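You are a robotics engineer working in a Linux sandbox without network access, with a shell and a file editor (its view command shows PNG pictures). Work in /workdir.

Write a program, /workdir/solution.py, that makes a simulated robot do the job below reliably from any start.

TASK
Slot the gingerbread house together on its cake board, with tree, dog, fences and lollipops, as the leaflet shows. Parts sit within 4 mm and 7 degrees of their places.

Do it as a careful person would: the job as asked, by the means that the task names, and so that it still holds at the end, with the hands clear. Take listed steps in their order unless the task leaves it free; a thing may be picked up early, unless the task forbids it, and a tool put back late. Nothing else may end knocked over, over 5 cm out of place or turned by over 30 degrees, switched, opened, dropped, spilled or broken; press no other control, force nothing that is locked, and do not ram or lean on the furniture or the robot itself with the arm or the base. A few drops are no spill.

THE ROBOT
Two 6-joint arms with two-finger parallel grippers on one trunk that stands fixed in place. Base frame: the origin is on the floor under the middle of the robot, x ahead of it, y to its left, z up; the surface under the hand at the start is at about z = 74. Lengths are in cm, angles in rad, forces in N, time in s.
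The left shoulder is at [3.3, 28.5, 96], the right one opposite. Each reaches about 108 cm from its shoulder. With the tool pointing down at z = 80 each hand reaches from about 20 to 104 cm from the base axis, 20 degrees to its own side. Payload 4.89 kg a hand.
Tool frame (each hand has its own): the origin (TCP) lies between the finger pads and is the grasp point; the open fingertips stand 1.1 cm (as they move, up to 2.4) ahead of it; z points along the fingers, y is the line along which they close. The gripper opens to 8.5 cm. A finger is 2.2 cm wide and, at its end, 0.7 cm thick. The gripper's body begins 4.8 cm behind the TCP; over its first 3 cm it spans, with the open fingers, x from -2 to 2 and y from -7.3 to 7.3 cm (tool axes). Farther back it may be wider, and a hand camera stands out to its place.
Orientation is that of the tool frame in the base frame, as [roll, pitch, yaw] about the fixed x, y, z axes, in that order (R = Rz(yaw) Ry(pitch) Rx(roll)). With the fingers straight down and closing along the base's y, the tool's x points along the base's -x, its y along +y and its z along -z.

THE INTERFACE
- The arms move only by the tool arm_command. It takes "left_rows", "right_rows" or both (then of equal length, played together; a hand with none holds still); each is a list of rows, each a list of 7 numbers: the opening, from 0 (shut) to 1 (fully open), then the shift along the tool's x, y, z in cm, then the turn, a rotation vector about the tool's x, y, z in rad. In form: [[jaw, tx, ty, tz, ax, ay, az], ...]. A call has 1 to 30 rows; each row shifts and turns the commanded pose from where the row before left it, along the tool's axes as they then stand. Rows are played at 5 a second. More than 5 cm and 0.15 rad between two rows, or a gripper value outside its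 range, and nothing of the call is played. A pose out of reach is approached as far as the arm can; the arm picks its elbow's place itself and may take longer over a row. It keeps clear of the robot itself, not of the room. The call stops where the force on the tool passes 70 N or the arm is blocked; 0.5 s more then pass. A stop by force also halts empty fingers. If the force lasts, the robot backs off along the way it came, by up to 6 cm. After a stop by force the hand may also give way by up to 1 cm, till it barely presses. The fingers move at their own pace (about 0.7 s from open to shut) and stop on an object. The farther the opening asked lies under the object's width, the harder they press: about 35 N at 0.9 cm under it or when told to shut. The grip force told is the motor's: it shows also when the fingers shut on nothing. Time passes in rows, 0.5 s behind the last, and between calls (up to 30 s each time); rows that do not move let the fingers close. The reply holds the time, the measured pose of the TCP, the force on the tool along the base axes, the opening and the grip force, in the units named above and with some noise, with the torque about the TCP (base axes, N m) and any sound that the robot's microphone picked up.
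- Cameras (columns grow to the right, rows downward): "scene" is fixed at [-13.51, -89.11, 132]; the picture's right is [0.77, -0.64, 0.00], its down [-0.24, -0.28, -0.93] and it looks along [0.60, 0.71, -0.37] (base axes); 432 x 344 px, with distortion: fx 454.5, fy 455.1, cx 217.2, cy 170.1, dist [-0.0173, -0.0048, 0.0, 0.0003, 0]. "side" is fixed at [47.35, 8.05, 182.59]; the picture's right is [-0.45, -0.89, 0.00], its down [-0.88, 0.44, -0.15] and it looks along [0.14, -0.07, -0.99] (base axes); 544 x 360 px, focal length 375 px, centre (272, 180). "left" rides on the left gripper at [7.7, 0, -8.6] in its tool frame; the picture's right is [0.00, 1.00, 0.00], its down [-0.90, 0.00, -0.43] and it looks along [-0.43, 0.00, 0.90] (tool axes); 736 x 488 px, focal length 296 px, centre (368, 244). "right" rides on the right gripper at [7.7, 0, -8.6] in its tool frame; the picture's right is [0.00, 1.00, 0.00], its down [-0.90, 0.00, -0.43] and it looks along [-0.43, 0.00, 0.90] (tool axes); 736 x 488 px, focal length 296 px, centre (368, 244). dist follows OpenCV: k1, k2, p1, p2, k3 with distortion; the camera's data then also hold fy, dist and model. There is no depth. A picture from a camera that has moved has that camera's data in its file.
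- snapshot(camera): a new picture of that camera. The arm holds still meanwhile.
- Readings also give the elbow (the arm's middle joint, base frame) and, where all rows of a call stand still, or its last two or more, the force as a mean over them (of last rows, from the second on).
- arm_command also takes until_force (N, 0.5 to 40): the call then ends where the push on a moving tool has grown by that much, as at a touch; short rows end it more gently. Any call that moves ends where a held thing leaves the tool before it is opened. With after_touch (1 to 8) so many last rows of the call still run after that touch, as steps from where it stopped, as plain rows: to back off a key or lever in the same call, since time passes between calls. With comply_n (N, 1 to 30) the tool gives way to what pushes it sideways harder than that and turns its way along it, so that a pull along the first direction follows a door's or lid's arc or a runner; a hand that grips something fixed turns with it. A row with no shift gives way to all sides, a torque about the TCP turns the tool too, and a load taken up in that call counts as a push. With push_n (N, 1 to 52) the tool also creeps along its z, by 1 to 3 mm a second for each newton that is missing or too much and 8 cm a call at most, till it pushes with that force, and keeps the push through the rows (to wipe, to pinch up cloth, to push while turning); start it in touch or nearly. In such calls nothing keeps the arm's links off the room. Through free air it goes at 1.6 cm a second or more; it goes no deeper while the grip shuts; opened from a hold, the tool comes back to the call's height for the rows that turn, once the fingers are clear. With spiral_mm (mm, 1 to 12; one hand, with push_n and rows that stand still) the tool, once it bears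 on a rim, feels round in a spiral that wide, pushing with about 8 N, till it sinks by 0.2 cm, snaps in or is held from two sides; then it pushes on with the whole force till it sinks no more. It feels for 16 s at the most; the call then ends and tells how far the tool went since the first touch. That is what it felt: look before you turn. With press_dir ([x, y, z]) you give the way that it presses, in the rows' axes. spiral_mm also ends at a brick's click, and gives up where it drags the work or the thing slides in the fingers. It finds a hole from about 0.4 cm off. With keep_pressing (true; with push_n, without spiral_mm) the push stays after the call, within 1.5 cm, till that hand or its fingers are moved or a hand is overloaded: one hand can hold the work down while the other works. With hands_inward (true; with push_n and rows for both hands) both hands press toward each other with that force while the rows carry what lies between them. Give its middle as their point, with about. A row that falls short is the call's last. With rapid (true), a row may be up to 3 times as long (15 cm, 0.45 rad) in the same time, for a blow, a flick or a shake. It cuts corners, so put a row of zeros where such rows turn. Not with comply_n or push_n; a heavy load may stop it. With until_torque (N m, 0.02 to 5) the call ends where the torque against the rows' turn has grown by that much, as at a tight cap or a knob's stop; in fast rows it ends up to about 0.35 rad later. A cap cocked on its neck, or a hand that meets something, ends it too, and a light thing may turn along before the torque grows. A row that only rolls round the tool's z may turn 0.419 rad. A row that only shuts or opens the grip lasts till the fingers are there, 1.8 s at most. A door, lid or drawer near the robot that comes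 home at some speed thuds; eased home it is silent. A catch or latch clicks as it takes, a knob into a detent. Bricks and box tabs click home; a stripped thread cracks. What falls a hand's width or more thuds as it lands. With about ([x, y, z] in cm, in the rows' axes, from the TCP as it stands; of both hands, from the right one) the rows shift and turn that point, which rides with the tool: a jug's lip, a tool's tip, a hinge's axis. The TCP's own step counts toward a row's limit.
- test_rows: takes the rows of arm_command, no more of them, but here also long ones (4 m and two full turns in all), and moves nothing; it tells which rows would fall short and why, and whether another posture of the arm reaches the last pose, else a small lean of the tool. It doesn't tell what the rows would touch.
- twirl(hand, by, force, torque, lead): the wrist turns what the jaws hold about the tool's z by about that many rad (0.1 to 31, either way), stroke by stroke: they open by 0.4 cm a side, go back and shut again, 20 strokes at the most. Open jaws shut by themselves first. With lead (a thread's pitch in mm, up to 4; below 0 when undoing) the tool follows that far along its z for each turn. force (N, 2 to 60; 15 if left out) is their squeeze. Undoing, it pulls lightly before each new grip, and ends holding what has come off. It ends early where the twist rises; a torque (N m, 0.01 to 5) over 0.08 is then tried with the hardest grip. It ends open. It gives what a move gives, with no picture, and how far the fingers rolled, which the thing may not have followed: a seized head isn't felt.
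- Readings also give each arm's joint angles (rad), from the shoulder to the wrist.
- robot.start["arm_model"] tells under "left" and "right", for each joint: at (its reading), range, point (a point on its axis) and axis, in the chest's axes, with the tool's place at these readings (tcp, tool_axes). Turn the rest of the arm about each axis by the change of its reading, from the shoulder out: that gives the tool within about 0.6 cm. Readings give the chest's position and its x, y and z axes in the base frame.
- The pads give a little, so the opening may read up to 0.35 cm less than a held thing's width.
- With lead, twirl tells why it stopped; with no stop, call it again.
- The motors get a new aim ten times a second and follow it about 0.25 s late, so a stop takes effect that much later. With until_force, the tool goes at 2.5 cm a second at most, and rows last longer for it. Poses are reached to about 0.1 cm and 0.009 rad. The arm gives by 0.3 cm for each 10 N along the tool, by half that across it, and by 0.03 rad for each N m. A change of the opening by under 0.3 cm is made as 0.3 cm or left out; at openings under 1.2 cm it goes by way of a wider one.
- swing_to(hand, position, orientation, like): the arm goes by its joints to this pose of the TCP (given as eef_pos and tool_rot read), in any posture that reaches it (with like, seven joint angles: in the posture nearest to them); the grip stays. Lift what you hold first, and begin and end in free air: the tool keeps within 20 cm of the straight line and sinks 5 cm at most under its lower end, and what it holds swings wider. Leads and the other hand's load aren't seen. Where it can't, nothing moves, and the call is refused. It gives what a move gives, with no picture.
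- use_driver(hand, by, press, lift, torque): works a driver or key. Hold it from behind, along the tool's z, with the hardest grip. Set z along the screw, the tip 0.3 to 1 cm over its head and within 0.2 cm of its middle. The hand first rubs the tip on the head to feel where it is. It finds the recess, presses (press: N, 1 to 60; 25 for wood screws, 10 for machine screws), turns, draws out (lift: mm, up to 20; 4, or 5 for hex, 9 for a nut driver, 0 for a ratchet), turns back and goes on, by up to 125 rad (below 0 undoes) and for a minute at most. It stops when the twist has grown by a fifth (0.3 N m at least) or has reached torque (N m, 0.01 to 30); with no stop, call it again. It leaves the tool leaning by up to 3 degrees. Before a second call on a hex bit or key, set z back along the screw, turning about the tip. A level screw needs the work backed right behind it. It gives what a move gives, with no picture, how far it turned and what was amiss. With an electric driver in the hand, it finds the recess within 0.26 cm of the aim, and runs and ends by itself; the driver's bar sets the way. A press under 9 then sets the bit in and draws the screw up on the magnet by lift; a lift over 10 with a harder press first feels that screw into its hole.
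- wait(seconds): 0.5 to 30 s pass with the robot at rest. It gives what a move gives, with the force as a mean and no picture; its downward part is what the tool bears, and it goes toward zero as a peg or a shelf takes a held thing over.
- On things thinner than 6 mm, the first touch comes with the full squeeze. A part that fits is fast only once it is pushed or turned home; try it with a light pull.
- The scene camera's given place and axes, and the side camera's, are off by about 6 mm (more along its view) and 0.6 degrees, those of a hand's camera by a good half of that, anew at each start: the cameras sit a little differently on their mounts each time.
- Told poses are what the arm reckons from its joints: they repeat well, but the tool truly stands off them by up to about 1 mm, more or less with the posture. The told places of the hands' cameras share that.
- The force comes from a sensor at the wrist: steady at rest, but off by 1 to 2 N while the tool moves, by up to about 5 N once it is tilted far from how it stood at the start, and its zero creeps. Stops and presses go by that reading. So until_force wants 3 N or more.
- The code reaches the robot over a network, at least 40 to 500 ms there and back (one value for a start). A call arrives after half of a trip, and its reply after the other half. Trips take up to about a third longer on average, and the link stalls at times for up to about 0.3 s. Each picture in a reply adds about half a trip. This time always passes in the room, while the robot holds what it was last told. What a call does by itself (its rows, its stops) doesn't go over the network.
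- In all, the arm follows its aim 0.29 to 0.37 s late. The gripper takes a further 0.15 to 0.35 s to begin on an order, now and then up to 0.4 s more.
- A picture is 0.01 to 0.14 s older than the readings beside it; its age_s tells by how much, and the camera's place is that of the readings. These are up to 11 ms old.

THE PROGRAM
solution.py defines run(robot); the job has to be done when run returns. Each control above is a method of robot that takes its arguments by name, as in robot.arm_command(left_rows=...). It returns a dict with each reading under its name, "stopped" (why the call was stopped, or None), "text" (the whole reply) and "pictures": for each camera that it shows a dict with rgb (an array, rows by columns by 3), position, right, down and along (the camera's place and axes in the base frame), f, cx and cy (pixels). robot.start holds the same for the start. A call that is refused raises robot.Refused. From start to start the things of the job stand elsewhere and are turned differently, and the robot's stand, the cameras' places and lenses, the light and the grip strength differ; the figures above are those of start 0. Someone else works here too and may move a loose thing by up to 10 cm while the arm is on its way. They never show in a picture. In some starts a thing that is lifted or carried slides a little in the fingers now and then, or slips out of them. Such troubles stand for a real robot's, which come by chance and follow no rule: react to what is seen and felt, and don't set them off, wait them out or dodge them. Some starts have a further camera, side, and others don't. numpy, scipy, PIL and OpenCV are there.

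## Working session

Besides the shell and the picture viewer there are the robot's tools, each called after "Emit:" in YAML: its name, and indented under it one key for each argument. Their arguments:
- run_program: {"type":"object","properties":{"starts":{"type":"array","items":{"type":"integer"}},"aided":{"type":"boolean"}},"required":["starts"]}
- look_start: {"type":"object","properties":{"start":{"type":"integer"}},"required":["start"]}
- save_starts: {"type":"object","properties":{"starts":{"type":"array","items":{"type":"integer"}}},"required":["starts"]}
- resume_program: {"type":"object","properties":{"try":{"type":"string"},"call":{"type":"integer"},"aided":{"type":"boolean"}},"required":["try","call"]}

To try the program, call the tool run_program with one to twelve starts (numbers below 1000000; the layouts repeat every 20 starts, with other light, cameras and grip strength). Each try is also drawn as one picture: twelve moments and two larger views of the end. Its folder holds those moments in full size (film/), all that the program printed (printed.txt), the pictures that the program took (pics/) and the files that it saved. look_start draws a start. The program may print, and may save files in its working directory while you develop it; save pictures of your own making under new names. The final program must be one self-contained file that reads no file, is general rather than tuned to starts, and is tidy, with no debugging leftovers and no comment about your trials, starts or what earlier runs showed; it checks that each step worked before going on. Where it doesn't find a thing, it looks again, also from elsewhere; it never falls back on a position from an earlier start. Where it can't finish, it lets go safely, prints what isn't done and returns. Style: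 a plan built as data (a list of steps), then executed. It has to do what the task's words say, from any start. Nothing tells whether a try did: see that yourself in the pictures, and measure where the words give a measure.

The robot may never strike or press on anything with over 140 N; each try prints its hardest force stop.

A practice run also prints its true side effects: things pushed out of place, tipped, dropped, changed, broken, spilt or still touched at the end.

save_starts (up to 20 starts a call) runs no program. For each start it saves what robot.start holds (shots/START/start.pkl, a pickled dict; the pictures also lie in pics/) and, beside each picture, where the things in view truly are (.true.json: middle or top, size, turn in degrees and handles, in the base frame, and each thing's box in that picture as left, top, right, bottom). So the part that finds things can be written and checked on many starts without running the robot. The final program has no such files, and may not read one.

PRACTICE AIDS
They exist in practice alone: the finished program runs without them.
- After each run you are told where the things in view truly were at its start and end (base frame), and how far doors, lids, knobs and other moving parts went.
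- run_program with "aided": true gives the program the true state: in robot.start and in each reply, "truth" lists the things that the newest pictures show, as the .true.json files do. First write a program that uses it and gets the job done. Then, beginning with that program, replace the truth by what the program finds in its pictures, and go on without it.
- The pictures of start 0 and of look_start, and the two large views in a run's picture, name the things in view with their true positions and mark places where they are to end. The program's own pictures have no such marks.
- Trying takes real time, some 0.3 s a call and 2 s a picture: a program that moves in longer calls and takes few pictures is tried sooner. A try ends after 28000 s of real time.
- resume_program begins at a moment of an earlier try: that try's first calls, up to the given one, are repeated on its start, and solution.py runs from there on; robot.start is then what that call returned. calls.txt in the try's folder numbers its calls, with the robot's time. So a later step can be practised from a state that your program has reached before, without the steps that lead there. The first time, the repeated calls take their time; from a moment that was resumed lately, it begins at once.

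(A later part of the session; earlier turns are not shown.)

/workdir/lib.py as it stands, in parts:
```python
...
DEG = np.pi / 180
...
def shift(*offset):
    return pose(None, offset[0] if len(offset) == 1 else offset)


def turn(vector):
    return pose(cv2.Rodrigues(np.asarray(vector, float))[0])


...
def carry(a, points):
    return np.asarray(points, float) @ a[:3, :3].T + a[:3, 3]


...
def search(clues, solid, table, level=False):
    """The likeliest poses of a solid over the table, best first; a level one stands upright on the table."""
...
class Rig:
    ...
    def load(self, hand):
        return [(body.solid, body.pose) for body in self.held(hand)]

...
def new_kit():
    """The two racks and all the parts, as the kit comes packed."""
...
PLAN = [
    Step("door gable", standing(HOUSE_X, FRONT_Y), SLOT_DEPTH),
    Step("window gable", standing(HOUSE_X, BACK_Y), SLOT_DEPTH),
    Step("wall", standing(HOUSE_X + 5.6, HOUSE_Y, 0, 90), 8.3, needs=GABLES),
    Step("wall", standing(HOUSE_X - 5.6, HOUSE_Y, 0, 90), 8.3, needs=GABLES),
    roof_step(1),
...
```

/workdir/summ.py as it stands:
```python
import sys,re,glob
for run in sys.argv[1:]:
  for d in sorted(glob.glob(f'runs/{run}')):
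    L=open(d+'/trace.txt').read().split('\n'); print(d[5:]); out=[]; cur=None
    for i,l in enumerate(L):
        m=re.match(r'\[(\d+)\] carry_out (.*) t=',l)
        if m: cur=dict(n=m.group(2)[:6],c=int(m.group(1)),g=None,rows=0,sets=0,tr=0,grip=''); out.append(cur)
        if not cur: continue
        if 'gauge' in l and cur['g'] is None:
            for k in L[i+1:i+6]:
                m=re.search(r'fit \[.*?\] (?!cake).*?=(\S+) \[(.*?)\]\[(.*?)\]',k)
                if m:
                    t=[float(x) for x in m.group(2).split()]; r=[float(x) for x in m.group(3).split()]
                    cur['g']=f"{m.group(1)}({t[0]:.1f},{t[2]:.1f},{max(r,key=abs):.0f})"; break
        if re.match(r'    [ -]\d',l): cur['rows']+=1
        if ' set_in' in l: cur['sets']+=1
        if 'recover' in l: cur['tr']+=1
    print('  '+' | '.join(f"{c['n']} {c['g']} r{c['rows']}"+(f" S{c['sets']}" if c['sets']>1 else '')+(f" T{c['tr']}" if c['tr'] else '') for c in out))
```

```bash
cd /workdir && cp -r src src_041 && ls runs/041_start49 && tail -3 runs/041_start49/printed.txt | cut -c1-300; tail -2 runs/041_start49/calls.txt | cut -c1-300; python3 summ.py '041*'
```

```text
calls.txt
film
film.png
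log.pkl
pics
printed.txt
solution.py
trace.txt
The gingerbread house is finished.
819 2220.7 s arm_command
820 2222.7 s arm_command
041_start49
  door g 0.81(-0.0,-0.0,-0) r10 | window 0.85(-0.1,0.2,-0) r9 | wall 0.87(0.1,0.1,0) r33 | wall 0.84(0.0,0.0,0) r31 | roof p 0.70(0.1,-0.1,0) r7 | roof p 0.84(-0.0,0.0,-0) r7 | pepper 0.70(-0.0,-0.1,1) r8 | forked 0.71(0.0,0.1,0) r10 | pointe 0.81(0.0,0.1,-0) r25 | dog 0.85(-0.2,0.1,1) r8 | fence 0.88(0.0,0.1,-1) r10 | fence 0.86(-0.0,0.1,-0) r7 | red lo 0.72(-0.0,-0.0,0) r6 | yellow 0.78(0.0,0.0,0) r8
041_start51
  door g 0.85(-0.1,0.0,-1) r8 | window 0.89(-0.1,0.1,-1) r9 | wall 0.79(0.1,-0.1,-1) r35 | wall 0.73(0.1,-0.0,1) r33 | roof p 0.70(0.1,0.0,-0) r10 | roof p 0.85(-0.0,0.1,1) r6 | pepper 0.73(0.1,-0.1,-3) r7 | forked 0.82(-0.0,0.1,-1) r7 | pointe 0.82(0.1,0.1,-0) r26 | dog 0.80(-0.1,-0.1,2) r8 | fence 0.81(0.0,0.2,-0) r11 S2 T1 | fence 0.88(0.1,0.0,0) r10 | red lo 0.83(0.1,-0.1,2) r5 | yellow 0.81(0.1,-0.1,1) r8
041_start54
  door g 0.89(-0.1,0.1,1) r7 | window 0.86(-0.1,0.0,0) r9 | wall 0.79(-0.0,0.1,0) r31 | wall 0.77(0.1,0.1,-0) r34 | roof p 0.85(0.0,0.0,0) r10 | roof p 0.91(0.0,0.0,-0) r10 | pepper 0.78(0.0,-0.0,-1) r8 | forked 0.88(-0.2,0.1,1) r7 | pointe 0.79(0.0,-0.0,1) r28 | dog 0.87(-0.0,0.1,1) r7 | fence 0.88(-0.1,0.0,-0) r10 | fence 0.95(-0.0,0.1,-1) r10 | red lo 0.74(0.0,-0.1,-0) r7 | yellow 0.89(0.1,-0.1,-0) r6
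041_start56
  door g 0.84(0.1,-0.0,0) r10 | window 0.90(-0.1,-0.1,1) r10 | wall 0.85(0.1,0.0,-0) r34 | wall 0.82(0.1,0.0,-0) r34 | roof p 0.73(0.1,-0.1,-0) r10 | roof p 0.86(0.0,-0.0,0) r10 | pepper 0.74(-0.1,-0.1,4) r9 | forked 0.66(-0.0,0.1,0) r10 | pointe 0.81(-0.0,0.1,1) r28 | dog 0.83(0.0,0.2,1) r10 | fence 0.77(-0.0,0.1,1) r25 S3 T1 | fence 0.79(0.0,0.1,-0) r9 | red lo 0.78(-0.1,0.0,0) r8 | yellow 0.65(0.1,-0.1,0) r5
041_start57
  door g 0.87(-0.0,0.1,0) r10 | window 0.89(-0.0,-0.1,-0) r10 | wall 0.88(-0.1,0.1,0) r34 | wall 0.77(-0.1,0.1,1) r33 | roof p 0.79(0.0,0.0,0) r10 | roof p 0.92(-0.0,0.0,-0) r9 | pepper 0.67(0.0,-0.0,-2) r6 | forked 0.68(-0.0,0.1,1) r10 | pointe 0.79(0.0,-0.1,1) r28 | dog 0.83(-0.0,0.1,1) r7 | fence 0.77(0.1,0.1,0) r10 | fence 0.88(-0.0,0.1,0) r9 | red lo 0.77(0.0,-0.1,-0) r6 | yellow 0.87(-0.0,-0.1,0) r5
041_start58
  door g 0.87(-0.0,-0.0,-1) r26 | window 0.88(-0.0,-0.0,-1) r10 | wall 0.79(0.1,-0.0,-1) r35 | wall 0.83(0.1,-0.0,-1) r34 | roof p 0.61(0.1,0.1,-0) r11 | roof p 0.89(-0.0,-0.0,0) r7 | pepper 0.69(0.0,-0.0,-0) r8 | forked 0.88(0.1,0.1,0) r8 | pointe 0.85(0.0,0.1,-0) r28 | dog 0.82(0.1,0.1,1) r10 | fence 0.86(0.1,0.1,1) r9 | fence 0.90(-0.0,0.1,-0) r8 | red lo 0.74(0.0,-0.2,-1) r7 | yellow 0.84(-0.1,-0.0,1) r8
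041_start60
  door g 0.85(-0.0,0.1,-1) r7 | window 0.91(-0.1,0.0,-1) r25 | wall 0.84(0.1,0.1,-1) r34 | wall 0.88(0.1,-0.0,-1) r33 | roof p 0.89(0.0,0.0,-0) r11 | roof p 0.91(0.0,0.1,-1) r8 | pepper 0.75(-0.0,-0.0,-0) r8 | forked 0.84(0.0,0.0,0) r9 | pointe 0.90(0.3,-0.1,-1) r26 | dog 0.85(0.0,0.1,1) r6 | fence 0.85(0.1,0.1,1) r10 | fence 0.76(0.0,0.1,1) r7 | red lo 0.76(0.0,0.1,1) r11 S2 T1 | yellow 0.78(-0.0,-0.1,1) r7 T1
041_start61
  door g 0.78(-0.1,-0.2,-2) r73 S2 T1 | window 0.77(0.1,-0.0,0) r10 | wall 0.79(0.1,0.0,-1) r34 | wall 0.79(0.1,0.0,-2) r34 | roof p 0.79(-0.0,-0.0,0) r9 T1 | roof p 0.87(-0.0,-0.5,-0) r9 | pepper 0.73(-0.0,-0.0,1) r8 | forked 0.70(0.0,0.0,-1) r10 | pointe 0.74(-0.1,0.1,0) r25 | dog 0.86(-0.0,0.1,2) r7 | fence 0.82(0.0,0.2,0) r9 | fence 0.78(0.0,0.1,-1) r10 | red lo 0.78(0.0,0.1,0) r8 T1 | yellow 0.81(0.1,-0.1,-0) r7
041_start63
  door g 0.88(0.0,0.0,0) r8 | window 0.79(0.1,-0.1,0) r10 | wall 0.82(-0.0,-0.0,-1) r34 | wall 0.64(0.1,-0.1,-2) r33 | roof p 0.79(0.0,-0.0,0) r11 | roof p 0.83(-0.0,0.1,-0) r7 | pepper 0.70(-0.0,0.1,2) r9 | forked 0.70(-0.0,0.0,1) r8 | pointe 0.69(0.1,-0.0,-1) r28 | dog 0.78(-0.0,0.1,1) r10 | fence 0.87(-0.1,0.1,1) r10 | fence 0.86(0.1,0.2,-1) r6 | red lo 0.68(-0.0,-0.0,0) r5 | yellow 0.70(-0.1,0.1,1) r8
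041_start66
  door g 0.87(-0.0,-0.0,-0) r10 | window 0.86(0.0,0.0,-0) r10 | wall 0.81(-0.0,0.0,-0) r30 | wall 0.81(0.0,0.0,-0) r33 | roof p 0.87(0.0,-0.0,-0) r8 | roof p 0.88(-0.1,0.0,0) r10 | pepper 0.77(-0.0,0.0,1) r5 | forked 0.79(0.0,0.1,0) r7 | pointe 0.80(-0.1,-0.0,1) r25 | dog 0.89(-0.1,0.0,0) r10 | fence 0.88(0.1,0.0,-1) r7 | fence 0.89(-0.0,0.1,0) r10 | red lo 0.80(0.0,-0.1,1) r8 | yellow 0.76(-0.0,0.0,0) r5
```

View /workdir/runs/041_start61/film.png

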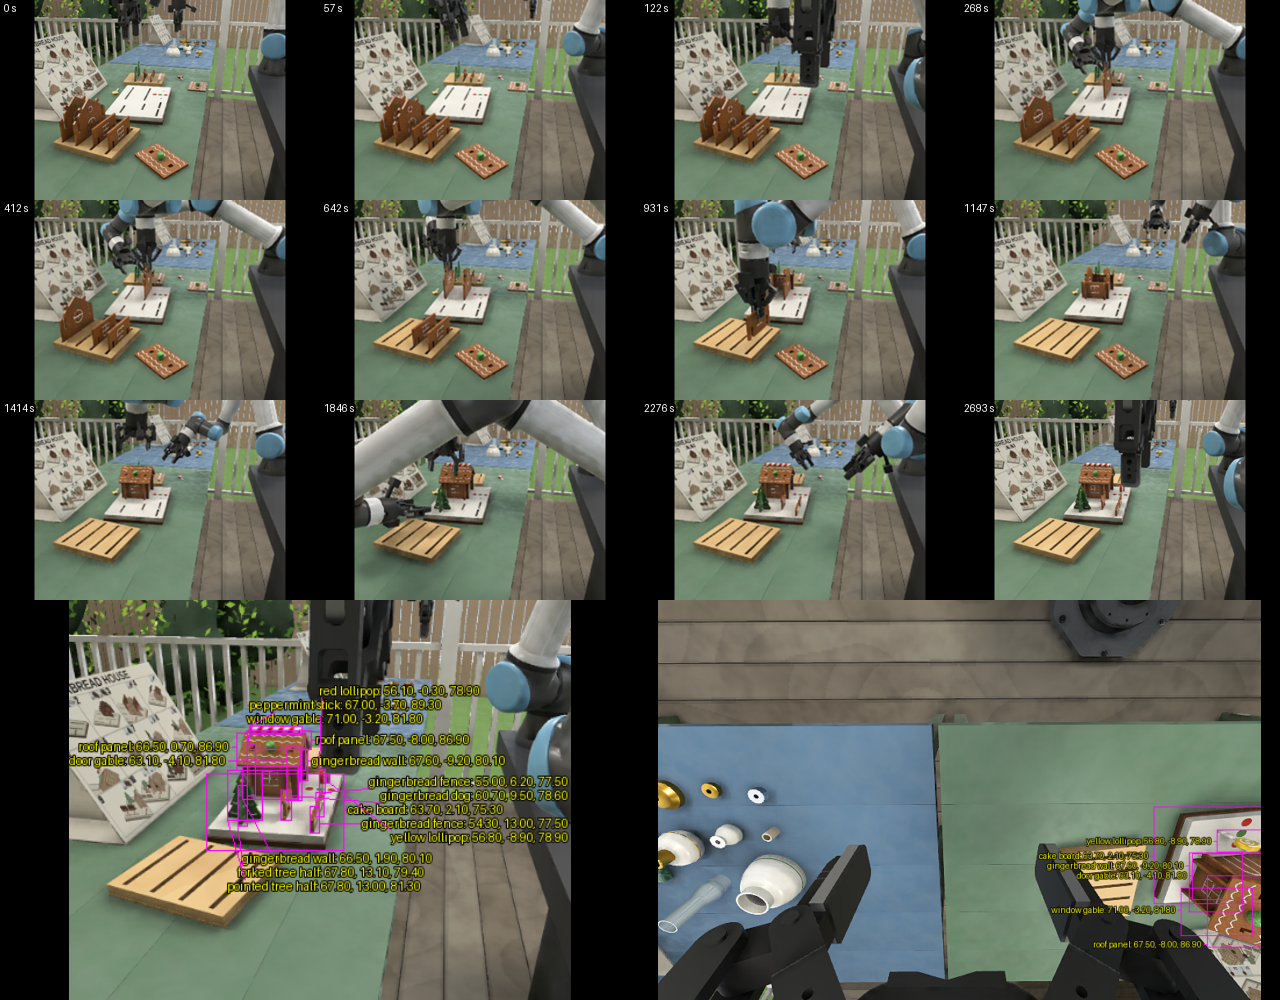

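```bash
cd /workdir && cat > verify.py <<'E'
"""verify.py FILE: lines 'N: <truly, at the end text>' -> worst offset from the seats"""
import sys,re,itertools
from lib import *
NAME={'wall':'gingerbread wall','dog':'gingerbread dog','fence':'gingerbread fence'}
_,parts=new_kit(); solid={p.name:p.solid for p in parts}
def check(items):
    _,c,yaw=[i for i in items if i[0]=='cake board'][0]
    B=shift(c[0],c[1],76.6)@turn(yaw*DEG*Z); out=[]
    for st in PLAN:
        m=carry(B@st.seat,solid[st.part].middle); T=[i for i in items if i[0]==NAME.get(st.part,st.part)]
        if not T: out.append((9,99,st.part+' MISSING')); continue
        t=min(T,key=lambda i:np.linalg.norm(i[1]-m)); P=B@st.seat
        want=np.degrees(np.arctan2(P[1,0],P[0,0])); per=360 if st.part=='dog' else 180
        out.append((np.linalg.norm(t[1]-m),abs((t[2]-want+per/2)%per-per/2),st.part))
    a=max(out); b=max(out,key=lambda o:o[1])
    return f"worst {a[0]*10:.1f} mm ({a[2]}), {b[1]:.0f} deg ({b[2]})"
if __name__=='__main__':
    for l in open(sys.argv[1]):
        if ':' not in l: continue
        n,t=l.split(':',1)
        items=[(a.strip(),np.array(eval(b)),float(c)) for a,b,c in re.findall(r'([a-z ]+) middle (\[.*?\]), turned (\S+) degrees',t)]
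        print(n,check(items))
E
python3 - <<'E'
import glob,pickle,numpy as np
from verify import *
for d in sorted(glob.glob('runs/041*')):
    L=pickle.load(open(d+'/log.pkl','rb')); T=[l['truth'] for l in L if l['truth']][-1]
    print(d,check([(t['name'],np.array(t['centre']),t['yaw']) for t in T]))
E
```

```text
runs/041_start49 worst 2.0 mm (peppermint stick), 1 deg (yellow lollipop)
runs/041_start51 worst 1.5 mm (fence), 1 deg (wall)
runs/041_start54 worst 3.0 mm (red lollipop), 1 deg (pointed tree half)
runs/041_start56 worst 1.8 mm (pointed tree half), 1 deg (wall)
runs/041_start57 worst 1.4 mm (yellow lollipop), 1 deg (yellow lollipop)
runs/041_start58 worst 2.4 mm (red lollipop), 0 deg (door gable)
runs/041_start60 worst 2.0 mm (fence), 0 deg (door gable)
runs/041_start61 worst 2.8 mm (yellow lollipop), 1 deg (fence)
runs/041_start63 worst 2.5 mm (yellow lollipop), 1 deg (dog)
runs/041_start66 worst 2.7 mm (red lollipop), 1 deg (forked tree half)
```

```bash
cd /workdir && awk '/carry_out door/{f=1} /carry_out window/{exit} f' runs/041_start61/trace.txt | cut -c1-170 | head -130
```

```text
[51] carry_out door gable t=154 cpu=73
[51]  locate door gable
[56]   has_moved house rack
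[56]    fit [20, 21] house rack 199/212=0.94 [ 0.01 -0.02 -0.01][ 0. -0. -0.]
[56]    -> False
[56]   fit [20, 21] house rack 198/211=0.94 [ 0.01 -0.01 -0.01][ 0. -0. -0.]
[56]   fit [20, 21] door gable 150/172=0.87 [ 0.01 -0.  -0. ][-0.2 0.1 -0.1]
[56]   -> [70.6  31.   81.06] vs truth [ 0.    0.   -0.04] tilt 0
[56]  chain  l/0:w0.7:0.1+0.0 l/0:w0.7:0.1+0.0 cpu 0.2
[59]  has_moved door gable
[59]   fit [22] door gable 98/116=0.84 [-0.12 -0.04 -0. ][-0.  0.7 0.3]
[59]   -> False
[59]  sighted
[59]   fit [22] door gable 91/111=0.82 [ 0.14 -0.03 -0. ][0. 0. 0.2]
[59]   -> [ 0.14 -0.03 -0. ][0. 0. 0.2]
[59]  grasp door gable left
[65]   seq 0.62>0.67/3.5 0.62>0.67/4.9
[65]   pinch True tries 2 err before [ 0.02 -0.01 0.01][-0.3 0.1 0.2] moved [0.  0.01 0. ][ 0.5 -0.2 -0.1] dF [-0.3 -0.4  0.2]
[65]   approach [ 0.  -0.04 0.34]F[ 0.4 0.4 -0.7] [ 0.02 -0.04 -0.06]F[-0.1 0.1 0.6] [ 0.01 -0.02 0.16]F[0.1 0.4 0.1]
[65]   -> width 0.67 grip 4.9 [-0.2  0.   0.3]
[66]  chain  l:w0.7:0.0+0.0 l/0:w0.7:0.1+0.0 cpu 0.1
[66]  set_in door gable
[77]   has_moved cake board
[77]    fit [23, 24, 25] cake board 874/878=1.00 [-0.01 -0.01 0. ][0. 0. 0.]
[77]    -> False
[77]   gauge door gable
[77]    fit [23, 24, 25] door gable 377/482=0.78 [-0.1 -0.3 -0.18][-1.5 -0.2 0.6]
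[77]    -> vs truth [ 0.05  0.08 -0.01] tilt 0
[77]   line_up
[77]    fit [23, 24, 25] door gable 380/481=0.79 [-0.01 -0.02 -0. ][-0.1 0. -0. ] cake board 847/850=1.00 [-0.01 -0.01 0. ][ 0. -0. 0.]
[77]    -> vs truth [ 0.06  0.07 -0.01] tilt 0
[77]   lower door gable
     0.03 -0.06  1.54 rot [-0.06  0.05  0.1 ] F [-0.5  0.7 -0.2] g 4.6
     0.04 -0.05  1.56 rot [-0.06  0.05  0.1 ] F [-0.5  0.4 -0.1] g 4.5
    -0.06 -0.00  1.53 rot [-0.06  0.05  0.1 ] F [0.1 0.3 0. ] g 4.1
     0.05 -0.00  1.54 rot [-0.06  0.05  0.1 ] F [0.2 0.4 0.1] g 4.7
     0.06 -0.00  1.30 rot [-0.11 -0.01  0.1 ] F [-0.7 -0.3  2.9] g 4.9
     0.04  0.02  1.53 rot [-0.06  0.05  0.1 ] F [0.1 0.1 0. ] g 4.8
    -0.05  0.02  1.55 rot [-0.06  0.05  0.1 ] F [-0.4  0.7 -0.2] g 4.6
     0.07  0.06  1.53 rot [-0.06  0.05  0.1 ] F [-0.4  0.4  0. ] g 4.3
    -0.05  0.09  1.50 rot [-0.06  0.05  0.1 ] F [0.  0.2 0.4] g 4.2
    -0.05  0.06  1.30 rot [-0.06  0.05  0.1 ] F [-0.4  0.1  2. ] g 4.5
    -0.02 -0.00  1.51 rot [-0.06  0.05  0.1 ] F [ 0.2  0.3 -0.4] g 4.7
    -0.03 -0.13  1.52 rot [-0.06  0.05  0.1 ] F [-0.1  0.3  0.6] g 5.0
     0.07 -0.04  1.55 rot [-0.06  0.05  0.1 ] F [-0.2  0.7 -0.1] g 5.1
    -0.03 -0.04  1.55 rot [-0.06  0.05  0.1 ] F [-0.1  0.5  0.1] g 4.7
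    -0.05 -0.07  1.31 rot [-0.11  0.1   0.1 ] F [-0.5  0.4  3.1] g 5.5
    -0.05  0.08  1.51 rot [-0.06  0.05  0.1 ] F [ 0.5  0.9 -0.6] g 4.5
     0.07  0.10  1.53 rot [-0.06  0.05  0.1 ] F [0.3 0.5 0.3] g 4.9
    -0.05  0.08  1.49 rot [-0.06  0.05  0.1 ] F [-0.2  0.4  0.1] g 5.0
    -0.03  0.07  1.56 rot [-0.06  0.05  0.1 ] F [ 0.   0.2 -0.2] g 4.8
    -0.06  0.11  1.29 rot [-0.17  0.1   0.1 ] F [-0.5  0.8  1.6] g 4.6
    -0.05  0.08  1.22 rot [-0.17  0.1   0.1 ] F [-0.2  0.6  5. ] g 4.3
    -0.01 -0.08  1.31 rot [-0.06 -0.01  0.1 ] F [ 0.1 -0.  -0.3] g 5.0
    -0.02 -0.09  1.30 rot [-0.06 -0.01  0.1 ] F [-0.5  0.2  0.1] g 4.4
    -0.01 -0.15  1.21 rot [-0.11  0.1   0.1 ] F [ 0.6 -0.5  5.2] g 4.6
    -0.03  0.06  1.37 rot [-0.06  0.05  0.1 ] F [-0.1  0.7  0.2] g 4.6
    -0.03  0.06  1.37 rot [-0.06  0.05  0.1 ] F [-0.2  0.5 -0.3] g 4.2
    -0.02  0.07  1.40 rot [-0.06  0.05  0.1 ] F [-0.1  0.6 -0.2] g 4.3
    -0.04  0.05  1.50 rot [-0.06  0.05  0.1 ] F [-0.4  0.4  0.3] g 4.6
    -0.02  0.04  1.21 rot [-0.06  0.05  0.1 ] F [-1.4  0.   0.4] g 4.5
    -0.02  0.04  1.21 rot [-0.06  0.05  0.1 ] F [-1.2 -0.1  0.6] g 4.3
    -0.06 -0.00  1.10 rot [-0.11  0.1   0.1 ] F [-1.   0.1  5. ] g 4.1
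    -0.03  0.11  1.11 rot [-0.06  0.05  0.1 ] F [0.1 0.5 0.3] g 4.9
    -0.01 -0.01  1.22 rot [-0.06  0.05  0.1 ] F [-0.2  0.7 -0.3] g 4.2
    -0.03 -0.01  1.22 rot [-0.06  0.05  0.1 ] F [-0.8  0.5 -0.1] g 4.6
    -0.01 -0.01  1.26 rot [-0.06  0.05  0.1 ] F [-0.3  0.5 -0.6] g 4.1
    -0.03 -0.06  1.12 rot [-0.11  0.05  0.1 ] F [-0.2  0.6  3.4] g 4.7
    -0.05  0.25  1.22 rot [-0.06 -0.01  0.1 ] F [-0.2 -0.3 -0. ] g 5.1
    -0.05  0.25  1.25 rot [-0.06 -0.01  0.1 ] F [-0.8  1.1  0.1] g 3.9
     0.01  0.17  1.37 rot [-0.06 -0.01  0.1 ] F [ 0.   1.  -0.1] g 4.6
    -0.01  0.17  1.32 rot [-0.06 -0.01  0.1 ] F [0.1 0.4 0. ] g 4.4
     0.01  0.14  1.12 rot [-0.06 -0.01  0.1 ] F [-0.3  0.7  2.4] g 4.4
    -0.10  0.03  1.22 rot [-0.06 -0.01  0.1 ] F [-0.4  0.9 -0.1] g 4.4
     0.04 -0.12  1.43 rot [-0.06 -0.01  0.1 ] F [-0.2  0.2  0. ] g 4.6
     0.04 -0.12  1.45 rot [-0.06 -0.01  0.1 ] F [-0.4  0.9  0.2] g 4.2
    -0.03 -0.13  1.44 rot [-0.06 -0.01  0.1 ] F [-0.6  0.6 -0.5] g 4.7
    -0.03 -0.14  1.10 rot [-0.06 -0.01  0.1 ] F [-0.1 -0.1  0.5] g 4.7
    -0.05 -0.19  1.10 rot [-0.11  0.1   0.1 ] F [ 0.3 -0.2  4.8] g 4.0
    -0.10  0.24  1.11 rot [-0.17 -0.01  0.1 ] F [-0.3 -0.2  2.5] g 4.5
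     0.04  0.18  1.14 rot [-0.06 -0.01  0.1 ] F [-0.1  0.2  0.4] g 4.9
     0.04  0.12  1.24 rot [-0.06 -0.01  0.1 ] F [-0.6  0.5  0.7] g 4.1
    -0.08  0.08  1.18 rot [-0.06 -0.01  0.1 ] F [-0.6  0.3 -0.4] g 5.2
    -0.06  0.06  1.09 rot [-0.11 -0.01  0.1 ] F [-0.1  0.4  2.7] g 4.7
    -0.08  0.13  1.09 rot [-0.06 -0.01  0.1 ] F [0.1 0.6 0.4] g 4.5
    -0.05  0.05  1.37 rot [-0.06 -0.01  0.1 ] F [ 0.2  0.3 -0.3] g 5.0
     0.06 -0.08  1.27 rot [-0.06 -0.01  0.1 ] F [-0.7  0.4 -0.3] g 4.6
    -0.02 -0.09  1.36 rot [-0.06 -0.01  0.1 ] F [-0.1  0.6  0.2] g 4.2
    -0.03 -0.11  1.09 rot [-0.11  0.1   0.1 ] F [-0.3  0.8  1.7] g 4.3
    -0.01 -0.10  0.99 rot [-0.11 -0.01  0.1 ] F [0.7 0.9 5.7] g 4.4
[178]   TROUBLE the door gable doesn't go in
[178]  recover
[179]  chain  l:w0.7:0.0+0.0 l/1:w0.7:0.2+0.0 cpu 0.1
[179]  set_in door gable
[189]   has_moved cake board
[189]    fit [26, 27, 28] cake board 808/819=0.99 [-0.02 0.02 -0.01][-0. 0. -0.]
[189]    -> False
[189]   gauge door gable
[189]    fit [26, 27, 28] door gable 443/503=0.88 [-0.08 0.43 0.38][ 2.1 0.3 -0.7]
[189]    -> vs truth [ 0.06  0.08 -0.05] tilt 1
[189]   line_up
[189]    fit [26, 27, 28] door gable 443/503=0.88 [-0.01 0.02 -0.01][ 0.1 -0. -0. ] cake board 866/873=0.99 [-0.02 0.02 -0.01][ 0. 0. -0.]
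[189]    -> vs truth [ 0.07  0.09 -0.05] tilt 1
[189]   lower door gable
    -0.03 -0.05  1.50 rot [-0.02 -0.   -0.11] F [ 1.2  0.5 -0.1] g 4.9
     0.06 -0.03  1.55 rot [-0.02 -0.   -0.11] F [0.7 0.8 0.4] g 4.0
     0.04 -0.05  1.51 rot [-0.02 -0.   -0.11] F [0.9 0.6 0.2] g 5.0
     0.05 -0.03  1.52 rot [-0.02 -0.   -0.11] F [ 0.9  0.9 -0.5] g 4.3
     0.01 -0.01  1.36 rot [-0.02 -0.11  0.  ] F [1.6 1.  3.3] g 4.5
     0.07 -0.03  1.51 rot [-0.02 -0.   -0.06] F [ 0.8  0.3 -0.5] g 4.2
    -0.05  0.00  1.53 rot [-0.02 -0.   -0.06] F [ 0.4  0.1 -0.2] g 5.0
     0.05  0.03  1.47 rot [-0.02 -0.   -0.06] F [0.3 0.3 0.4] g 4.4
    -0.04  0.04  1.56 rot [-0.02 -0.   -0.06] F [ 0.3  0.3 -0.3] g 4.3
    -0.02  0.06  1.24 rot [-0.02 -0.   -0.06] F [ 0.7  0.5 -0. ] g 4.6
    -0.01  0.06  0.97 rot [-0.02 -0.   -0.06] F [1.  0.2 0.1] g 4.7
    -0.03  0.07  0.64 rot [-0.02 -0.   -0.06] F [ 0.5  0.2 -0.1] g 4.6
     0.00  0.07  0.41 rot [-0.02 -0.   -0.06] F [0.4 0.4 0.3] g 4.4
    -0.03  0.07  0.09 rot [-0.02 -0.   -0.06] F [ 0.8 -0.1 -0.2] g 4.5
    -0.00  0.10 -0.03 rot [ 0.04 -0.11 -0.06] F [-0.4  0.1  4.5] g 4.6
[216]   gauge door gable
[216]    fit [29, 30] door gable 206/235=0.88 [-0.07 0.04 -0.02][ 0.1 0.2 -0.3]
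[216]    -> vs truth [ 0.09  0.07 -0.06] tilt 1
[218]   -> True
[226]  fit [31, 32] cake board 524/524=1.00 [ 0.01 -0.01 0.01][-0. 0. 0.]
[226]  is_seated door gable
[226]   fit [31, 32] door gable 246/283=0.87 [ 0.01 -0.01 -0.07][-0.1 -0.2 0.4]
[226]   -> True vs truth [ 0.06 -0.01  0.02] tilt 0
```

```bash
cd /workdir && awk '/carry_out fence/{f++} f==1' runs/041_start56/trace.txt | cut -c1-190 | head -150
```

```text
[593] carry_out fence t=1520 cpu=143
[593]  locate fence
[599]   has_moved garden rack
[599]    fit [120, 121] garden rack 547/583=0.94 [ 0.04 -0.04 -0.01][-0.1 0.1 -0. ]
[599]    -> False
[599]   fit [120, 121] garden rack 548/583=0.94 [ 0.04 -0.04 -0. ][-0.1 0. -0. ]
[599]   fit [120, 121] fence 70/78=0.90 [ 0.01 0.06 -0. ][ 0.8 -0.3 -0.4]
[599]   -> [ 81.59 -26.29  76.72] vs truth [-0.11  0.01  0.02] tilt 0
[599]  chain  r/1:w0.7:0.1+0.9 r/0:w0.7:0.1+0.4 cpu 0.5
[603]  has_moved fence
[603]   fit [122] fence 35/38=0.92 [ 0.05 0.01 -0. ][-0.2 -2.4 -0.4]
[603]   -> False
[603]  sighted
[603]   fit [122] fence 42/55=0.76 [-0.  0.04 -0. ][ 0. -0. -0.]
[603]   -> [-0.  0.04 -0. ][ 0. -0. -0.]
[603]  grasp fence right
[606]   seq 0.62>0.68/2.5
[606]   pinch True tries 1 err before [-0.06 0.06 -0.04][-0.2 0. -0.1] moved [-0.  -0.01 -0. ][-0. -0. -0.] dF [-0.4 -0.3  0. ]
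[606]   approach [0.04 0.01 0.42]F[-0.1 0.5 0.4] [ 0.07 -0.03 0.04]F[-0.1 0.  0.7]
[606]   -> width 0.68 grip 2.5 [-0.5 -0.3  0.7]
[607]  chain  r:w0.7:0.0+0.0 r/0:w0.7:0.1+0.4 cpu 0.2
[607]  set_in fence
[617]   has_moved cake board
[617]    fit [123, 124, 125] cake board 522/569=0.92 [-0.02 -0.02 0. ][ 0.1 0.1 -0. ]
[617]    -> False
[617]   gauge fence
[617]    fit [123, 124, 125] fence 92/119=0.77 [-0.01 0.04 0.06][-0.2 0.9 -0.1]
[617]    -> vs truth [-0.1  -0.09  0.03] tilt 0
[617]   line_up
[617]    fit [123, 124, 125] fence 92/118=0.78 [ 0.  -0.  0.02][-0.2 -0.2 0. ] cake board 520/566=0.92 [-0.01 -0.02 0.01][ 0. 0. -0.]
[617]    -> vs truth [-0.1  -0.09  0.05] tilt 0
[617]   lower fence
     0.01  0.02  1.55 rot [-0.07  0.21 -0.1 ] F [ 0.3 -0.8 -0.2] g 2.3
     0.05  0.02  1.26 rot [-0.07  0.21 -0.1 ] F [-0.  -0.4 -0.2] g 2.4
    -0.01  0.02  0.97 rot [-0.13  0.21 -0.1 ] F [-1.4 -0.6  1. ] g 2.1
    -0.01  0.03  0.96 rot [-0.13  0.21 -0.1 ] F [-0.3 -0.7 -0.2] g 2.9
    -0.05  0.04  0.64 rot [-0.13  0.21 -0.1 ] F [-1.2 -0.6  0.5] g 3.1
    -0.07  0.05  0.43 rot [-0.13  0.21 -0.1 ] F [-0.7  0.1  1.6] g 2.3
     0.05  0.07  0.73 rot [-0.13  0.09 -0.1 ] F [ 0.5 -0.6  0.1] g 2.0
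     0.05  0.05  0.71 rot [-0.13  0.21 -0.1 ] F [-0.2 -0.5  0.1] g 2.2
    -0.02  0.03  0.79 rot [-0.07  0.21 -0.1 ] F [ 0.   0.2 -0.4] g 2.6
    -0.05  0.01  0.52 rot [-0.13  0.21 -0.1 ] F [-0.9 -0.3  0.6] g 1.8
    -0.02 -0.00  0.24 rot [-0.13  0.21 -0.1 ] F [-0.1  0.4  1.7] g 2.7
     0.00 -0.05  0.57 rot [-0.13  0.26 -0.15] F [ 0.3 -0.3 -0.1] g 2.1
    -0.01 -0.03  0.28 rot [-0.13  0.26 -0.15] F [-1.   0.2  0.7] g 2.5
     0.00 -0.03  0.28 rot [-0.13  0.26 -0.15] F [-0.9 -0.3  0.8] g 2.3
     0.02 -0.03  0.01 rot [-0.01  0.21 -0.1 ] F [ 0.6 -0.1  2.1] g 2.8
[641]   gauge fence
[641]    fit [126, 127] fence 47/65=0.72 [0.1 0.02 0.4 ][ 0. -7.8 -0.1]
[641]    -> vs truth [-0.06  0.09 -0.09] tilt 12
[643]   -> True
[649]  fit [128, 129] cake board 350/379=0.92 [ 0.02 -0.02 -0.01][-0.1 0. -0. ]
[649]  is_seated fence
[649]   fit [128, 129] fence 92/93=0.99 [ 0.2 -0.05 0.4 ][ 0. -11.3 -0.4]
[649]   -> False vs truth [-0.1   0.26 -0.44] tilt 12
[651]  fit [128, 129, 130] cake board 520/568=0.92 [-0.03 0.01 -0.01][ 0. -0. 0.]
[651]  is_seated fence
[651]   fit [128, 129, 130] fence 122/129=0.95 [ 0.22 -0.01 0.45][ 0.4 -12.1  0.3]
[651]   -> False vs truth [-0.08  0.29 -0.45] tilt 12
[653]  fit [128, 129, 130, 131] cake board 651/711=0.92 [-0.01 0.02 -0. ][ 0. -0. -0.]
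[653]  is_seated fence
[653]   fit [128, 129, 130, 131] fence 163/171=0.95 [ 0.19 -0.01 0.46][ 0.3 -11.9 -0.2]
[653]   -> False vs truth [-0.06  0.3  -0.46] tilt 12
[653]  recover
[653]  locate fence
[657]   fit [132, 133] fence 88/89=0.99 [ 0.18 -0.03 0.42][ -0.1 -12.  -0.3]
[657]   -> [66.36  6.61 77.82] vs truth [-0.04  0.01 -0.08] tilt 12
[657]  chain  r/12:w0.7:0.2+0.6 r/0:w0.7:0.1+0.4 cpu 1.3
[661]  has_moved fence
[661]   fit [134] fence 35/42=0.83 [0.04 0.2 0.01][ 2.9 -1.6 0.3]
[661]   -> False
[661]  sighted
[661]   fit [134] fence 42/51=0.82 [ 0.  -0.01 -0. ][ 0. -0. -0.1]
[661]   -> [ 0.  -0.01 -0. ][ 0. -0. -0.1]
[661]  grasp fence right
[668]   seq 0.62>0.73/0.1 0.62>0.68/1.0 0.62>0.68/2.2
[668]   pinch True tries 3 err before [-0.06 -0.03 0.01][-0.1 0.1 0. ] moved [0. 0. 0.][-0. 0. -0.] dF [-0.5 -0.6  0.1]
[668]   approach [-0.02 -0.09 0.4 ]F[0.5 1.3 0.1] [0.03 0.06 0.01]F[0.9 1.2 0. ]
[668]   -> width 0.68 grip 2.2 [0.4 0.6 0.1]
[669]  chain  r:w0.7:0.0+0.0 r/0:w0.7:0.1+0.4 cpu 0.2
[669]  set_in fence
[677]   has_moved cake board
[677]    fit [135, 136, 137] cake board 508/566=0.90 [ 0.  -0.02 -0. ][0.1 0.1 0. ]
[677]    -> False
[677]   gauge fence
[677]    fit [135, 136, 137] fence 100/122=0.82 [-0.09 0.06 -0.27][-0.  6.8 -0. ]
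[677]    -> vs truth [-0.09 -0.02  0.12] tilt 6
[677]   line_up
[677]    fit [135, 136, 137] fence 99/125=0.79 [0.  0.01 0.02][0. 0.7 0.1] cake board 504/557=0.90 [ 0.01 -0.02 0.01][0. 0. 0.]
[677]    -> vs truth [-0.1   0.02  0.14] tilt 6
[677]   -> False
[677]  chain  r:w0.7:0.0+0.0 r/7:w0.7:0.2+0.0 cpu 0.1
[677]  set_in fence
[688]   has_moved cake board
[688]    fit [138, 139, 140] cake board 582/613=0.95 [-0.02 0.04 -0.02][-0. -0. -0.]
[688]    -> False
[688]   gauge fence
[688]    fit [138, 139, 140] fence 115/125=0.92 [-0.13 0.  -0.09][-0. -1.8 -0.4]
[688]    -> vs truth [0.03 0.01 0.02] tilt 1
[688]   line_up
[688]    fit [138, 139, 140] fence 115/125=0.92 [ 0.03 -0.01 -0.01][-0. -0.2 -0.2] cake board 574/605=0.95 [ 0.  0.04 -0.03][-0. -0. -0.]
[688]    -> vs truth [ 0.03 -0.01  0.01] tilt 1
[688]   lower fence
     0.04  0.04  1.53 rot [ 0.15 -0.14 -0.05] F [ 0.   0.2 -0.3] g 1.6
     0.04  0.01  1.51 rot [ 0.15 -0.14 -0.05] F [-0.1  0.5 -0.1] g 2.0
    -0.03 -0.02  1.62 rot [ 0.15 -0.14 -0.05] F [-0.2 -0.2 -0.3] g 2.1
     0.05 -0.00  1.49 rot [ 0.15 -0.14 -0.05] F [ 0.3  0.1 -0.7] g 2.1
     0.05  0.02  1.19 rot [ 0.15 -0.14 -0.05] F [-0.2  0.2 -0.8] g 2.1
     0.04  0.02  0.87 rot [ 0.15 -0.14 -0.05] F [ 0.2  0.6 -0.4] g 2.1
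     0.05  0.02  0.60 rot [ 0.15 -0.14 -0.05] F [-0.1  0.6 -0.3] g 2.4
     0.04  0.03  0.28 rot [ 0.15 -0.14 -0.05] F [-0.4  0.7 -0.5] g 2.4
     0.03  0.04  0.04 rot [ 0.15 -0.14 -0.05] F [-1.   0.7  0.8] g 2.5
     0.09  0.04 -0.28 rot [ 0.15 -0.14 -0.05] F [0.8 0.4 0.9] g 2.0
[706]   gauge fence
[706]    fit [141, 142] fence 47/57=0.82 [ 0.  -0.01 0.3 ][0. 0.5 0. ]
[706]    -> vs truth [-0.03 -0.02 -0.09] tilt 1
[708]   -> True
[715]  fit [143, 144] cake board 360/373=0.97 [ 0.03 -0.02 -0. ][-0.1 0.  0. ]
[715]  is_seated fence
[715]   fit [143, 144] fence 81/86=0.94 [ 0.08 -0.02 -0.08][-0.3 0.2 0.4]
[715]   -> True vs truth [-0.06  0.05 -0.06] tilt 0
```

```bash
cd /workdir && python3 - <<'E'
import re,glob
for d in sorted(glob.glob('runs/041*')+glob.glob('runs/038*')):
    name=None; out=[]; n=0; tries=[]
    for l in open(d+'/trace.txt'):
        m=re.search(r'\] +grasp (.*) (left|right)',l)
        if m: name=m.group(1)
        if ' seq ' in l:
            F=[(float(a),float(b),float(c)) for a,b,c in re.findall(r'([\d.]+)>([\d.]+)/(-?[\d.]+)',l)]; n+=1; tries.append(len(F))
            if max(f[2] for f in F)>6.5: out.append(f"{name[:6]}:"+','.join(f"{f[1]}/{f[2]}" for f in F if f[2]>6.5))
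    s=re.findall(r'full_grip\n.*-> ([\d.]+)',open(d+'/trace.txt').read())
    print(d[5:],s,n,'max tries',max(tries),out)
E
grep -l "isn't where it was" runs/0[2-4]*/printed.txt | head -20
```

```text
038_start22 ['20.9', '20.9'] 16 max tries 3 ['wall:0.65/18.6']
038_start24 ['22.1', '28.7'] 17 max tries 3 ['wall:0.57/27.3']
038_start28 ['30.9', '27.6'] 15 max tries 3 ['dog:0.52/26.5']
038_start30 ['28.8', '27.8'] 18 max tries 5 ['wall:0.64/25.6']
038_start32 ['21.1', '21.2'] 17 max tries 3 ['dog:0.63/18.6']
038_start33 ['28.1', '30.0'] 14 max tries 6 []
038_start35 ['21.4', '20.1'] 16 max tries 4 ['wall:0.63/19.8', 'fence:0.63/19.6']
038_start39 ['25.9', '26.9'] 16 max tries 3 ['roof p:1.96/7.2']
041_start49 ['25.0', '24.9'] 15 max tries 3 ['forked:0.61/24.4']
041_start51 ['17.3', '17.5'] 16 max tries 3 ['fence:0.64/15.7']
041_start54 ['21.5', '15.4'] 14 max tries 4 []
041_start56 ['19.9', '19.0'] 16 max tries 5 []
041_start57 ['22.9', '22.7'] 14 max tries 4 ['forked:0.65/20.9']
041_start58 ['28.3', '21.6'] 15 max tries 4 ['roof p:1.96/7.3']
041_start60 ['28.7', '22.6'] 14 max tries 3 []
041_start61 ['32.6', '31.9'] 14 max tries 6 ['roof p:1.96/7.4']
041_start63 ['26.5', '20.5'] 14 max tries 3 ['wall:0.58/23.3', 'dog:0.58/25.6']
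041_start66 ['26.3', '25.4'] 15 max tries 3 []
runs/020_start15/printed.txt
runs/020_start19/printed.txt
runs/020_start8/printed.txt
runs/024_start1/printed.txt
runs/024_start3/printed.txt
runs/024_start7/printed.txt
runs/038_start22/printed.txt
runs/038_start28/printed.txt
runs/038_start35/printed.txt
runs/039_start43/printed.txt
runs/039_start47/printed.txt
```

```bash
cd /workdir && python3 - <<'E'
import re,glob
rows=[]
for d in sorted(glob.glob('runs/0*')):
    try: t=open(d+'/trace.txt').read()
    except: continue
    s=re.findall(r'full_grip\n.*-> ([\d.]+)',t); name=None; out=[]
    for l in t.split('\n'):
        m=re.search(r'\] +grasp (.*) (left|right)',l)
        if m: name=m.group(1)
        if ' seq ' in l:
            F=[(float(a),float(b),float(c)) for a,b,c in re.findall(r'([\d.]+)>([\d.]+)/(-?[\d.]+)',l)]
            if F and max(f[2] for f in F)>10: out.append(f"{name[:6]}:"+','.join(f"{f[1]}/{f[2]}" for f in F if f[2]>10))
        m=re.search(r'-> width ([\d.]+) grip ([\d.]+)',l)
        if m and float(m.group(2))>10 and ' seq ' not in t: out.append(f"{name[:6]}={m.group(1)}/{m.group(2)}")
    if out or (s and max(map(float,s))>32): print(d[5:],s,' '.join(out)[:150])
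E
ls exp*.py; head -c 900 exp1.py
```

```text
018_start0 [] dog=0.65/24.7
019_start1 [] pointe=0.59/22.6
019_start3 [] forked=0.59/22.6 dog=0.65/22.0
020_start12 [] forked=0.55/28.9 pointe=0.53/31.0
020_start13 [] fence=0.65/19.5
020_start15 [] wall=0.62/14.2 dog=0.62/15.3 fence=0.62/16.0
024_start0 ['28.5', '28.3'] dog=0.65/26.6
024_start3 ['25.3', '24.2'] pointe=0.59/22.9
024_start5 ['34.8', '34.4'] 
024_start7 ['28.9', '28.1'] fence=0.55/28.1
030_start0 ['28.5', '28.3'] dog:0.65/26.4
030_start11 ['26.9', '27.2'] dog:0.59/26.4 fence:0.64/24.6
030_start14 ['25.7', '25.7'] pointe:0.55/22.0
030_start17 ['32.2', '32.5'] 
030_start5 ['34.8', '34.4'] wall:0.56/30.5
030_start9 ['24.1', '19.1'] dog:0.65/22.5
038_start22 ['20.9', '20.9'] wall:0.65/18.6
038_start24 ['22.1', '28.7'] wall:0.57/27.3
038_start28 ['30.9', '27.6'] dog:0.52/26.5
038_start30 ['28.8', '27.8'] wall:0.64/25.6
038_start32 ['21.1', '21.2'] dog:0.63/18.6
038_start35 ['21.4', '20.1'] wall:0.63/19.8 fence:0.63/19.6
039_start40 ['33.9', '34.2'] pointe:0.6/22.6
039_start41 ['26.1', '27.0'] fence:0.6/23.8 fence:0.6/24.4
039_start43 ['18.5', '16.7'] fence:0.65/17.9
039_start47 ['35.6', '25.5'] 
041_start49 ['25.0', '24.9'] forked:0.61/24.4
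041_start51 ['17.3', '17.5'] fence:0.64/15.7
041_start57 ['22.9', '22.7'] forked:0.65/20.9
041_start61 ['32.6', '31.9'] 
041_start63 ['26.5', '20.5'] wall:0.58/23.3 dog:0.58/25.6
exp1.py
exp10.py
exp11.py
exp12.py
exp13.py
exp2.py
exp3.py
exp4.py
exp5.py
exp6.py
exp7.py
exp8.py
exp9.py
def run(robot):
    try: main(robot)
    finally: _save()
def truth_pose(t,z): return shift(*t['centre'][:2],z)@turn(t['yaw']*DEG*Z)
def main(robot):
    r=Rig(robot); T=robot.start['truth']; h='left'
    def th(n,i=0): return [t for t in T if t['name']==n][i]
    board=Body(BOARD,truth_pose(th('cake board'),76.5),'board')
    g=[Body(GABLE,truth_pose(th(n),74.5),n) for n in('door gable','window gable')]
    w=[Body(WALL,truth_pose(th('gingerbread wall',i),74.5),'wall%d'%i) for i in(0,1)]
    rk=Body(HOUSE_RACK,g[0].pose@shift(0,-2.5,1.5),'house rack')
    r.bodies=[board,rk]+g+w+[Body(LEAFLET,shift(93.6,8.7,74),'leaflet')]
    print([ (r.arms[k].posture(r.tool(k)), gap(r.arms[k].tool(r.arms[k].posture(r.tool(k))),r.tool(k))) for k in HANDS])
    r.travel('right',r.home('right'))
    V=[]
    for az,el,d in ((0,80,30),(-60,60,25),(-110,85,24),(-30,45,28),(40,65,24)):
        r.travel(h,r
```

```bash
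cd /workdir && python3 - <<'E'
import re,glob
for d in sorted(glob.glob('runs/041*')+glob.glob('runs/038*')+glob.glob('runs/039*')):
    L=open(d+'/trace.txt').read().split('\n')
    for i,l in enumerate(L):
        if ' seq ' in l:
            F=[float(c) for a,b,c in re.findall(r'([\d.]+)>([\d.]+)/(-?[\d.]+)',l)]
            if max(F)>10:
                loc=[x for x in L[i-16:i] if 'vs truth' in x][-1:] or ['']
                ch=[x for x in L[i-16:i] if 'chain' in x][-1:] or ['']
                g=[x for x in L[i:i+30] if ' fit ' in x and 'cake' not in x][:1]
                print(d[5:],L[i-1].split('grasp')[1],'|',l.split('seq')[1],'|',L[i+1].split('before')[1].replace('  ',' '),'| loc',loc[0].split('truth')[-1],'|',ch[0].split('chain')[-1].split()[:1],'| sighted',L[i-2].split('->')[-1].split('][')[0],'| gauge',g[0].split('=')[1].replace('  ',' ') if g else '')
E
```

```text
038_start22  wall left |  0.62>0.65/18.6 |  [ 0. 0.04 -0.06][ 0.2 -0.2 -0.1] moved [-0.01 -0.03 -0.01][ 0.2 0. -0.1] dF [1.7 0.1 0. ] | loc  [-0.02 -0.   -0.08] tilt 0 | ['l/1:w0.7:0.2+0.0'] | sighted  [ 0.02 -0.12 -0.  | gauge 0.69 [ 0.09 -0.06 -0.5 ][-0.3 -0.7 0.2]
038_start24  wall left |  0.62>0.57/27.3 |  [ 0.01 0.01 -0.01][-0.1 -0.1 0. ] moved [0. 0. 0.][0.1 0. 0. ] dF [ 0.7 -0.5 -0.2] | loc  [ 0.09 -0.1  -0.1 ] tilt 0 | ['l/1:w0.7:0.1+0.0'] | sighted  [ 0.04 -0.11 -0.  | gauge 0.57 [0.08 0.03 0.04][ 0.4 -0.8 0.6]
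038_start28  dog right |  0.62>0.52/26.5 |  [-0.06 0.03 0.03][ 0.1 0.2 -0.1] moved [ 0. -0.02 0.01][ 0.1 -0. 0. ] dF [ 0.3 -0.1 -0.1] | loc  [-0.1   0.1   0.04] tilt 0 | ['r/0:w0.7:0.1+0.0'] | sighted  [ 0.05 0.1 -0.  | gauge 0.70 [-0.09 0.01 0.17][-0.4 1. -0.6]
038_start30  wall left |  0.62>0.64/25.6 |  [ 0.01 -0.02 -0.04][ 0. 0.2 -0.1] moved [-0.06 0.06 -0.03][-0. -0. 0.1] dF [ 0.2 -0.4 0.1] | loc  [ 0.1   0.07 -0.05] tilt 0 | ['l/0:w0.7:0.1+0.0'] | sighted  [ 0.01 -0.06 -0.  | gauge 0.81 [ 0.04 -0.16 -0.29][-1. 0.1 0.4]
038_start32  dog right |  0.62>0.63/18.6 |  [ 0.01 -0.01 -0.02][-0.1 0.2 0.1] moved [ 0. -0.04 0.01][ 0.1 0. -0.1] dF [-0.8 0.3 0. ] | loc  [0.16 0.07 0.02] tilt 0 | ['r/1:w0.7:0.1+0.0'] | sighted  [-0.  -0.03 0.  | gauge 0.85 [ 0.05 -0. 0.1 ][ 0.1 1.2 -0.1]
038_start35  wall left |  0.62>0.63/19.8 |  [-0.01 -0.09 0.01][ 0. 0.1 -0.1] moved [ 0. -0.03 -0. ][ 0.1 -0. 0.1] dF [ 1. -0.7 2.5] | loc  [-0.06  0.   -0.05] tilt 0 | ['l/1:w0.7:0.1+0.0'] | sighted  [-0.04 -0.03 -0.  | gauge 0.81 [ 0.11 -0.09 0.01][-1.1 -0.5 -0.3]
038_start35  fence right |  0.62>0.63/19.6 |  [ 0.05 0.05 -0.01][-0.2 0.1 0.1] moved [ 0. -0.02 -0.01][ 0.1 -0.1 -0.4] dF [-0.3 -0.1 0. ] | loc  [-0.03 -0.01  0.03] tilt 0 | ['r/0:w0.7:0.2+0.8'] | sighted  [-0.02 -0.06 0.  | gauge 0.89 [0.06 0.01 0.04][ 0.1 -0.8 0.6]
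039_start40  pointed tree half right |  0.62>0.6/22.6 |  [ 0.04 0.04 -0.01][-0.1 -0.2 0.1] moved [0. 0.02 0.09][-0. -0. 0.] dF [ 0. -0.1 0.5] | loc  [ 0.13 -0.   -0.08] tilt 0 | ['r/1:w0.7:0.1+0.0'] | sighted  [ 0.02 0.  -0.  | gauge 0.59 [0.1 0.07 0.15][ 0.4 -1. 0.5]
039_start41  fence left |  0.62>0.6/23.8 |  [-0.08 -0. 0.07][-0.1 -0. 0.1] moved [0. 0.03 0.01][-0. -0. 0.] dF [-0.2 -1.1 1.2] | loc  [ 0.05  0.04 -0.14] tilt 55 | ['r:w5.6:0.0+0.0'] | sighted  [0.01 0.03 0.  | gauge 0.85 [-0.1 0. 0.2][ 0.4 0.4 -0.8]
039_start41  fence right |  0.62>0.6/24.4 |  [ 0. 0.05 -0.07][-0. -0.1 -0. ] moved [ 0. -0.01 0.01][ 0. -0. 0.] dF [ 0.4 0. -0.2] | loc  [0.02 0.01 0.01] tilt 0 | ['r/0:w0.7:0.2+1.8'] | sighted  [0.02 0.01 0.  | gauge 0.81 [-0.07 -0. 0.04][ 0.1 0.1 -0.2]
039_start43  fence right |  0.62>0.65/17.9 |  [-0.04 0.03 0.01][ 0.1 0. -0.1] moved [ 0.03 0.01 -0.09][-0.1 -0. 0. ] dF [-0.2 -0.1 -0.6] | loc  [-0.04  0.01  0.01] tilt 0 | ['r/0:w0.7:0.2+0.9'] | sighted  [-0.08 0.04 0.  | gauge 0.75 [-0.01 0.01 0.16][-0. 0.2 -0.5]
041_start49  forked tree half right |  0.62>0.61/24.4 |  [-0.06 -0.03 0.05][0.2 0. 0.1] moved [-0. -0.01 -0. ][-0. -0. -0.] dF [ 0. -0.2 -0.4] | loc  [-0.02  0.02 -0.03] tilt 0 | ['r/0:w0.7:0.1+0.0'] | sighted  [ 0.03 0.  -0.  | gauge 0.71 [ 0. -0.09 0.15][-0.1 0.3 0.5]
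041_start51  fence right |  0.62>0.64/15.7 |  [ 0.02 -0.01 -0.07][0.1 0. 0.2] moved [-0.01 -0.03 -0. ][-0. -0. 0.] dF [-0.9 0.1 0.1] | loc  [ 0.09 -0.01 -0.  ] tilt 0 | ['r/1:w0.7:0.1+1.0'] | sighted  [ 0.01 0.03 -0.  | gauge 0.87 [-0.01 0.04 0.01][-0. -0. 0.1]
041_start57  forked tree half right |  0.62>0.65/20.9 |  [ 0.01 -0.03 0.02][-0.1 -0.3 0.1] moved [ 0.01 0.01 -0.02][-0. 0.1 -0.1] dF [-0.1 -0.5 0.3] | loc  [ 0.02 -0.04 -0.05] tilt 0 | ['r/0:w0.7:0.1+0.0'] | sighted  [ 0.  -0.04 0.  | gauge 0.68 [-0.04 -0.03 0.14][0. 0.7 0.7]
041_start63  wall left |  0.62>0.58/23.3 |  [-0.06 0.04 -0.1 ][-0.1 -0.2 -0.2] moved [-0. -0.03 -0. ][0.1 0.1 0.1] dF [0.5 0.1 0. ] | loc  [-0.01  0.01 -0.02] tilt 0 | ['l/1:w0.7:0.1+0.0'] | sighted  [-0.03 -0.06 -0.  | gauge 0.64 [ 0.11 -0.18 -0.07][-1.8 -0.3 -0.3]
041_start63  dog right |  0.62>0.58/25.6 |  [ 0.01 -0.07 -0.04][-0.2 -0. 0.1] moved [0. 0.01 0.01][-0. -0. -0.] dF [0.1 0. 0.1] | loc  [-0.02  0.06  0.05] tilt 0 | ['r/1:w0.7:0.1+0.0'] | sighted  [ 0.05 0.02 -0.  | gauge 0.78 [-0.01 0.03 0.06][-0.1 1.2 -0.4]
```

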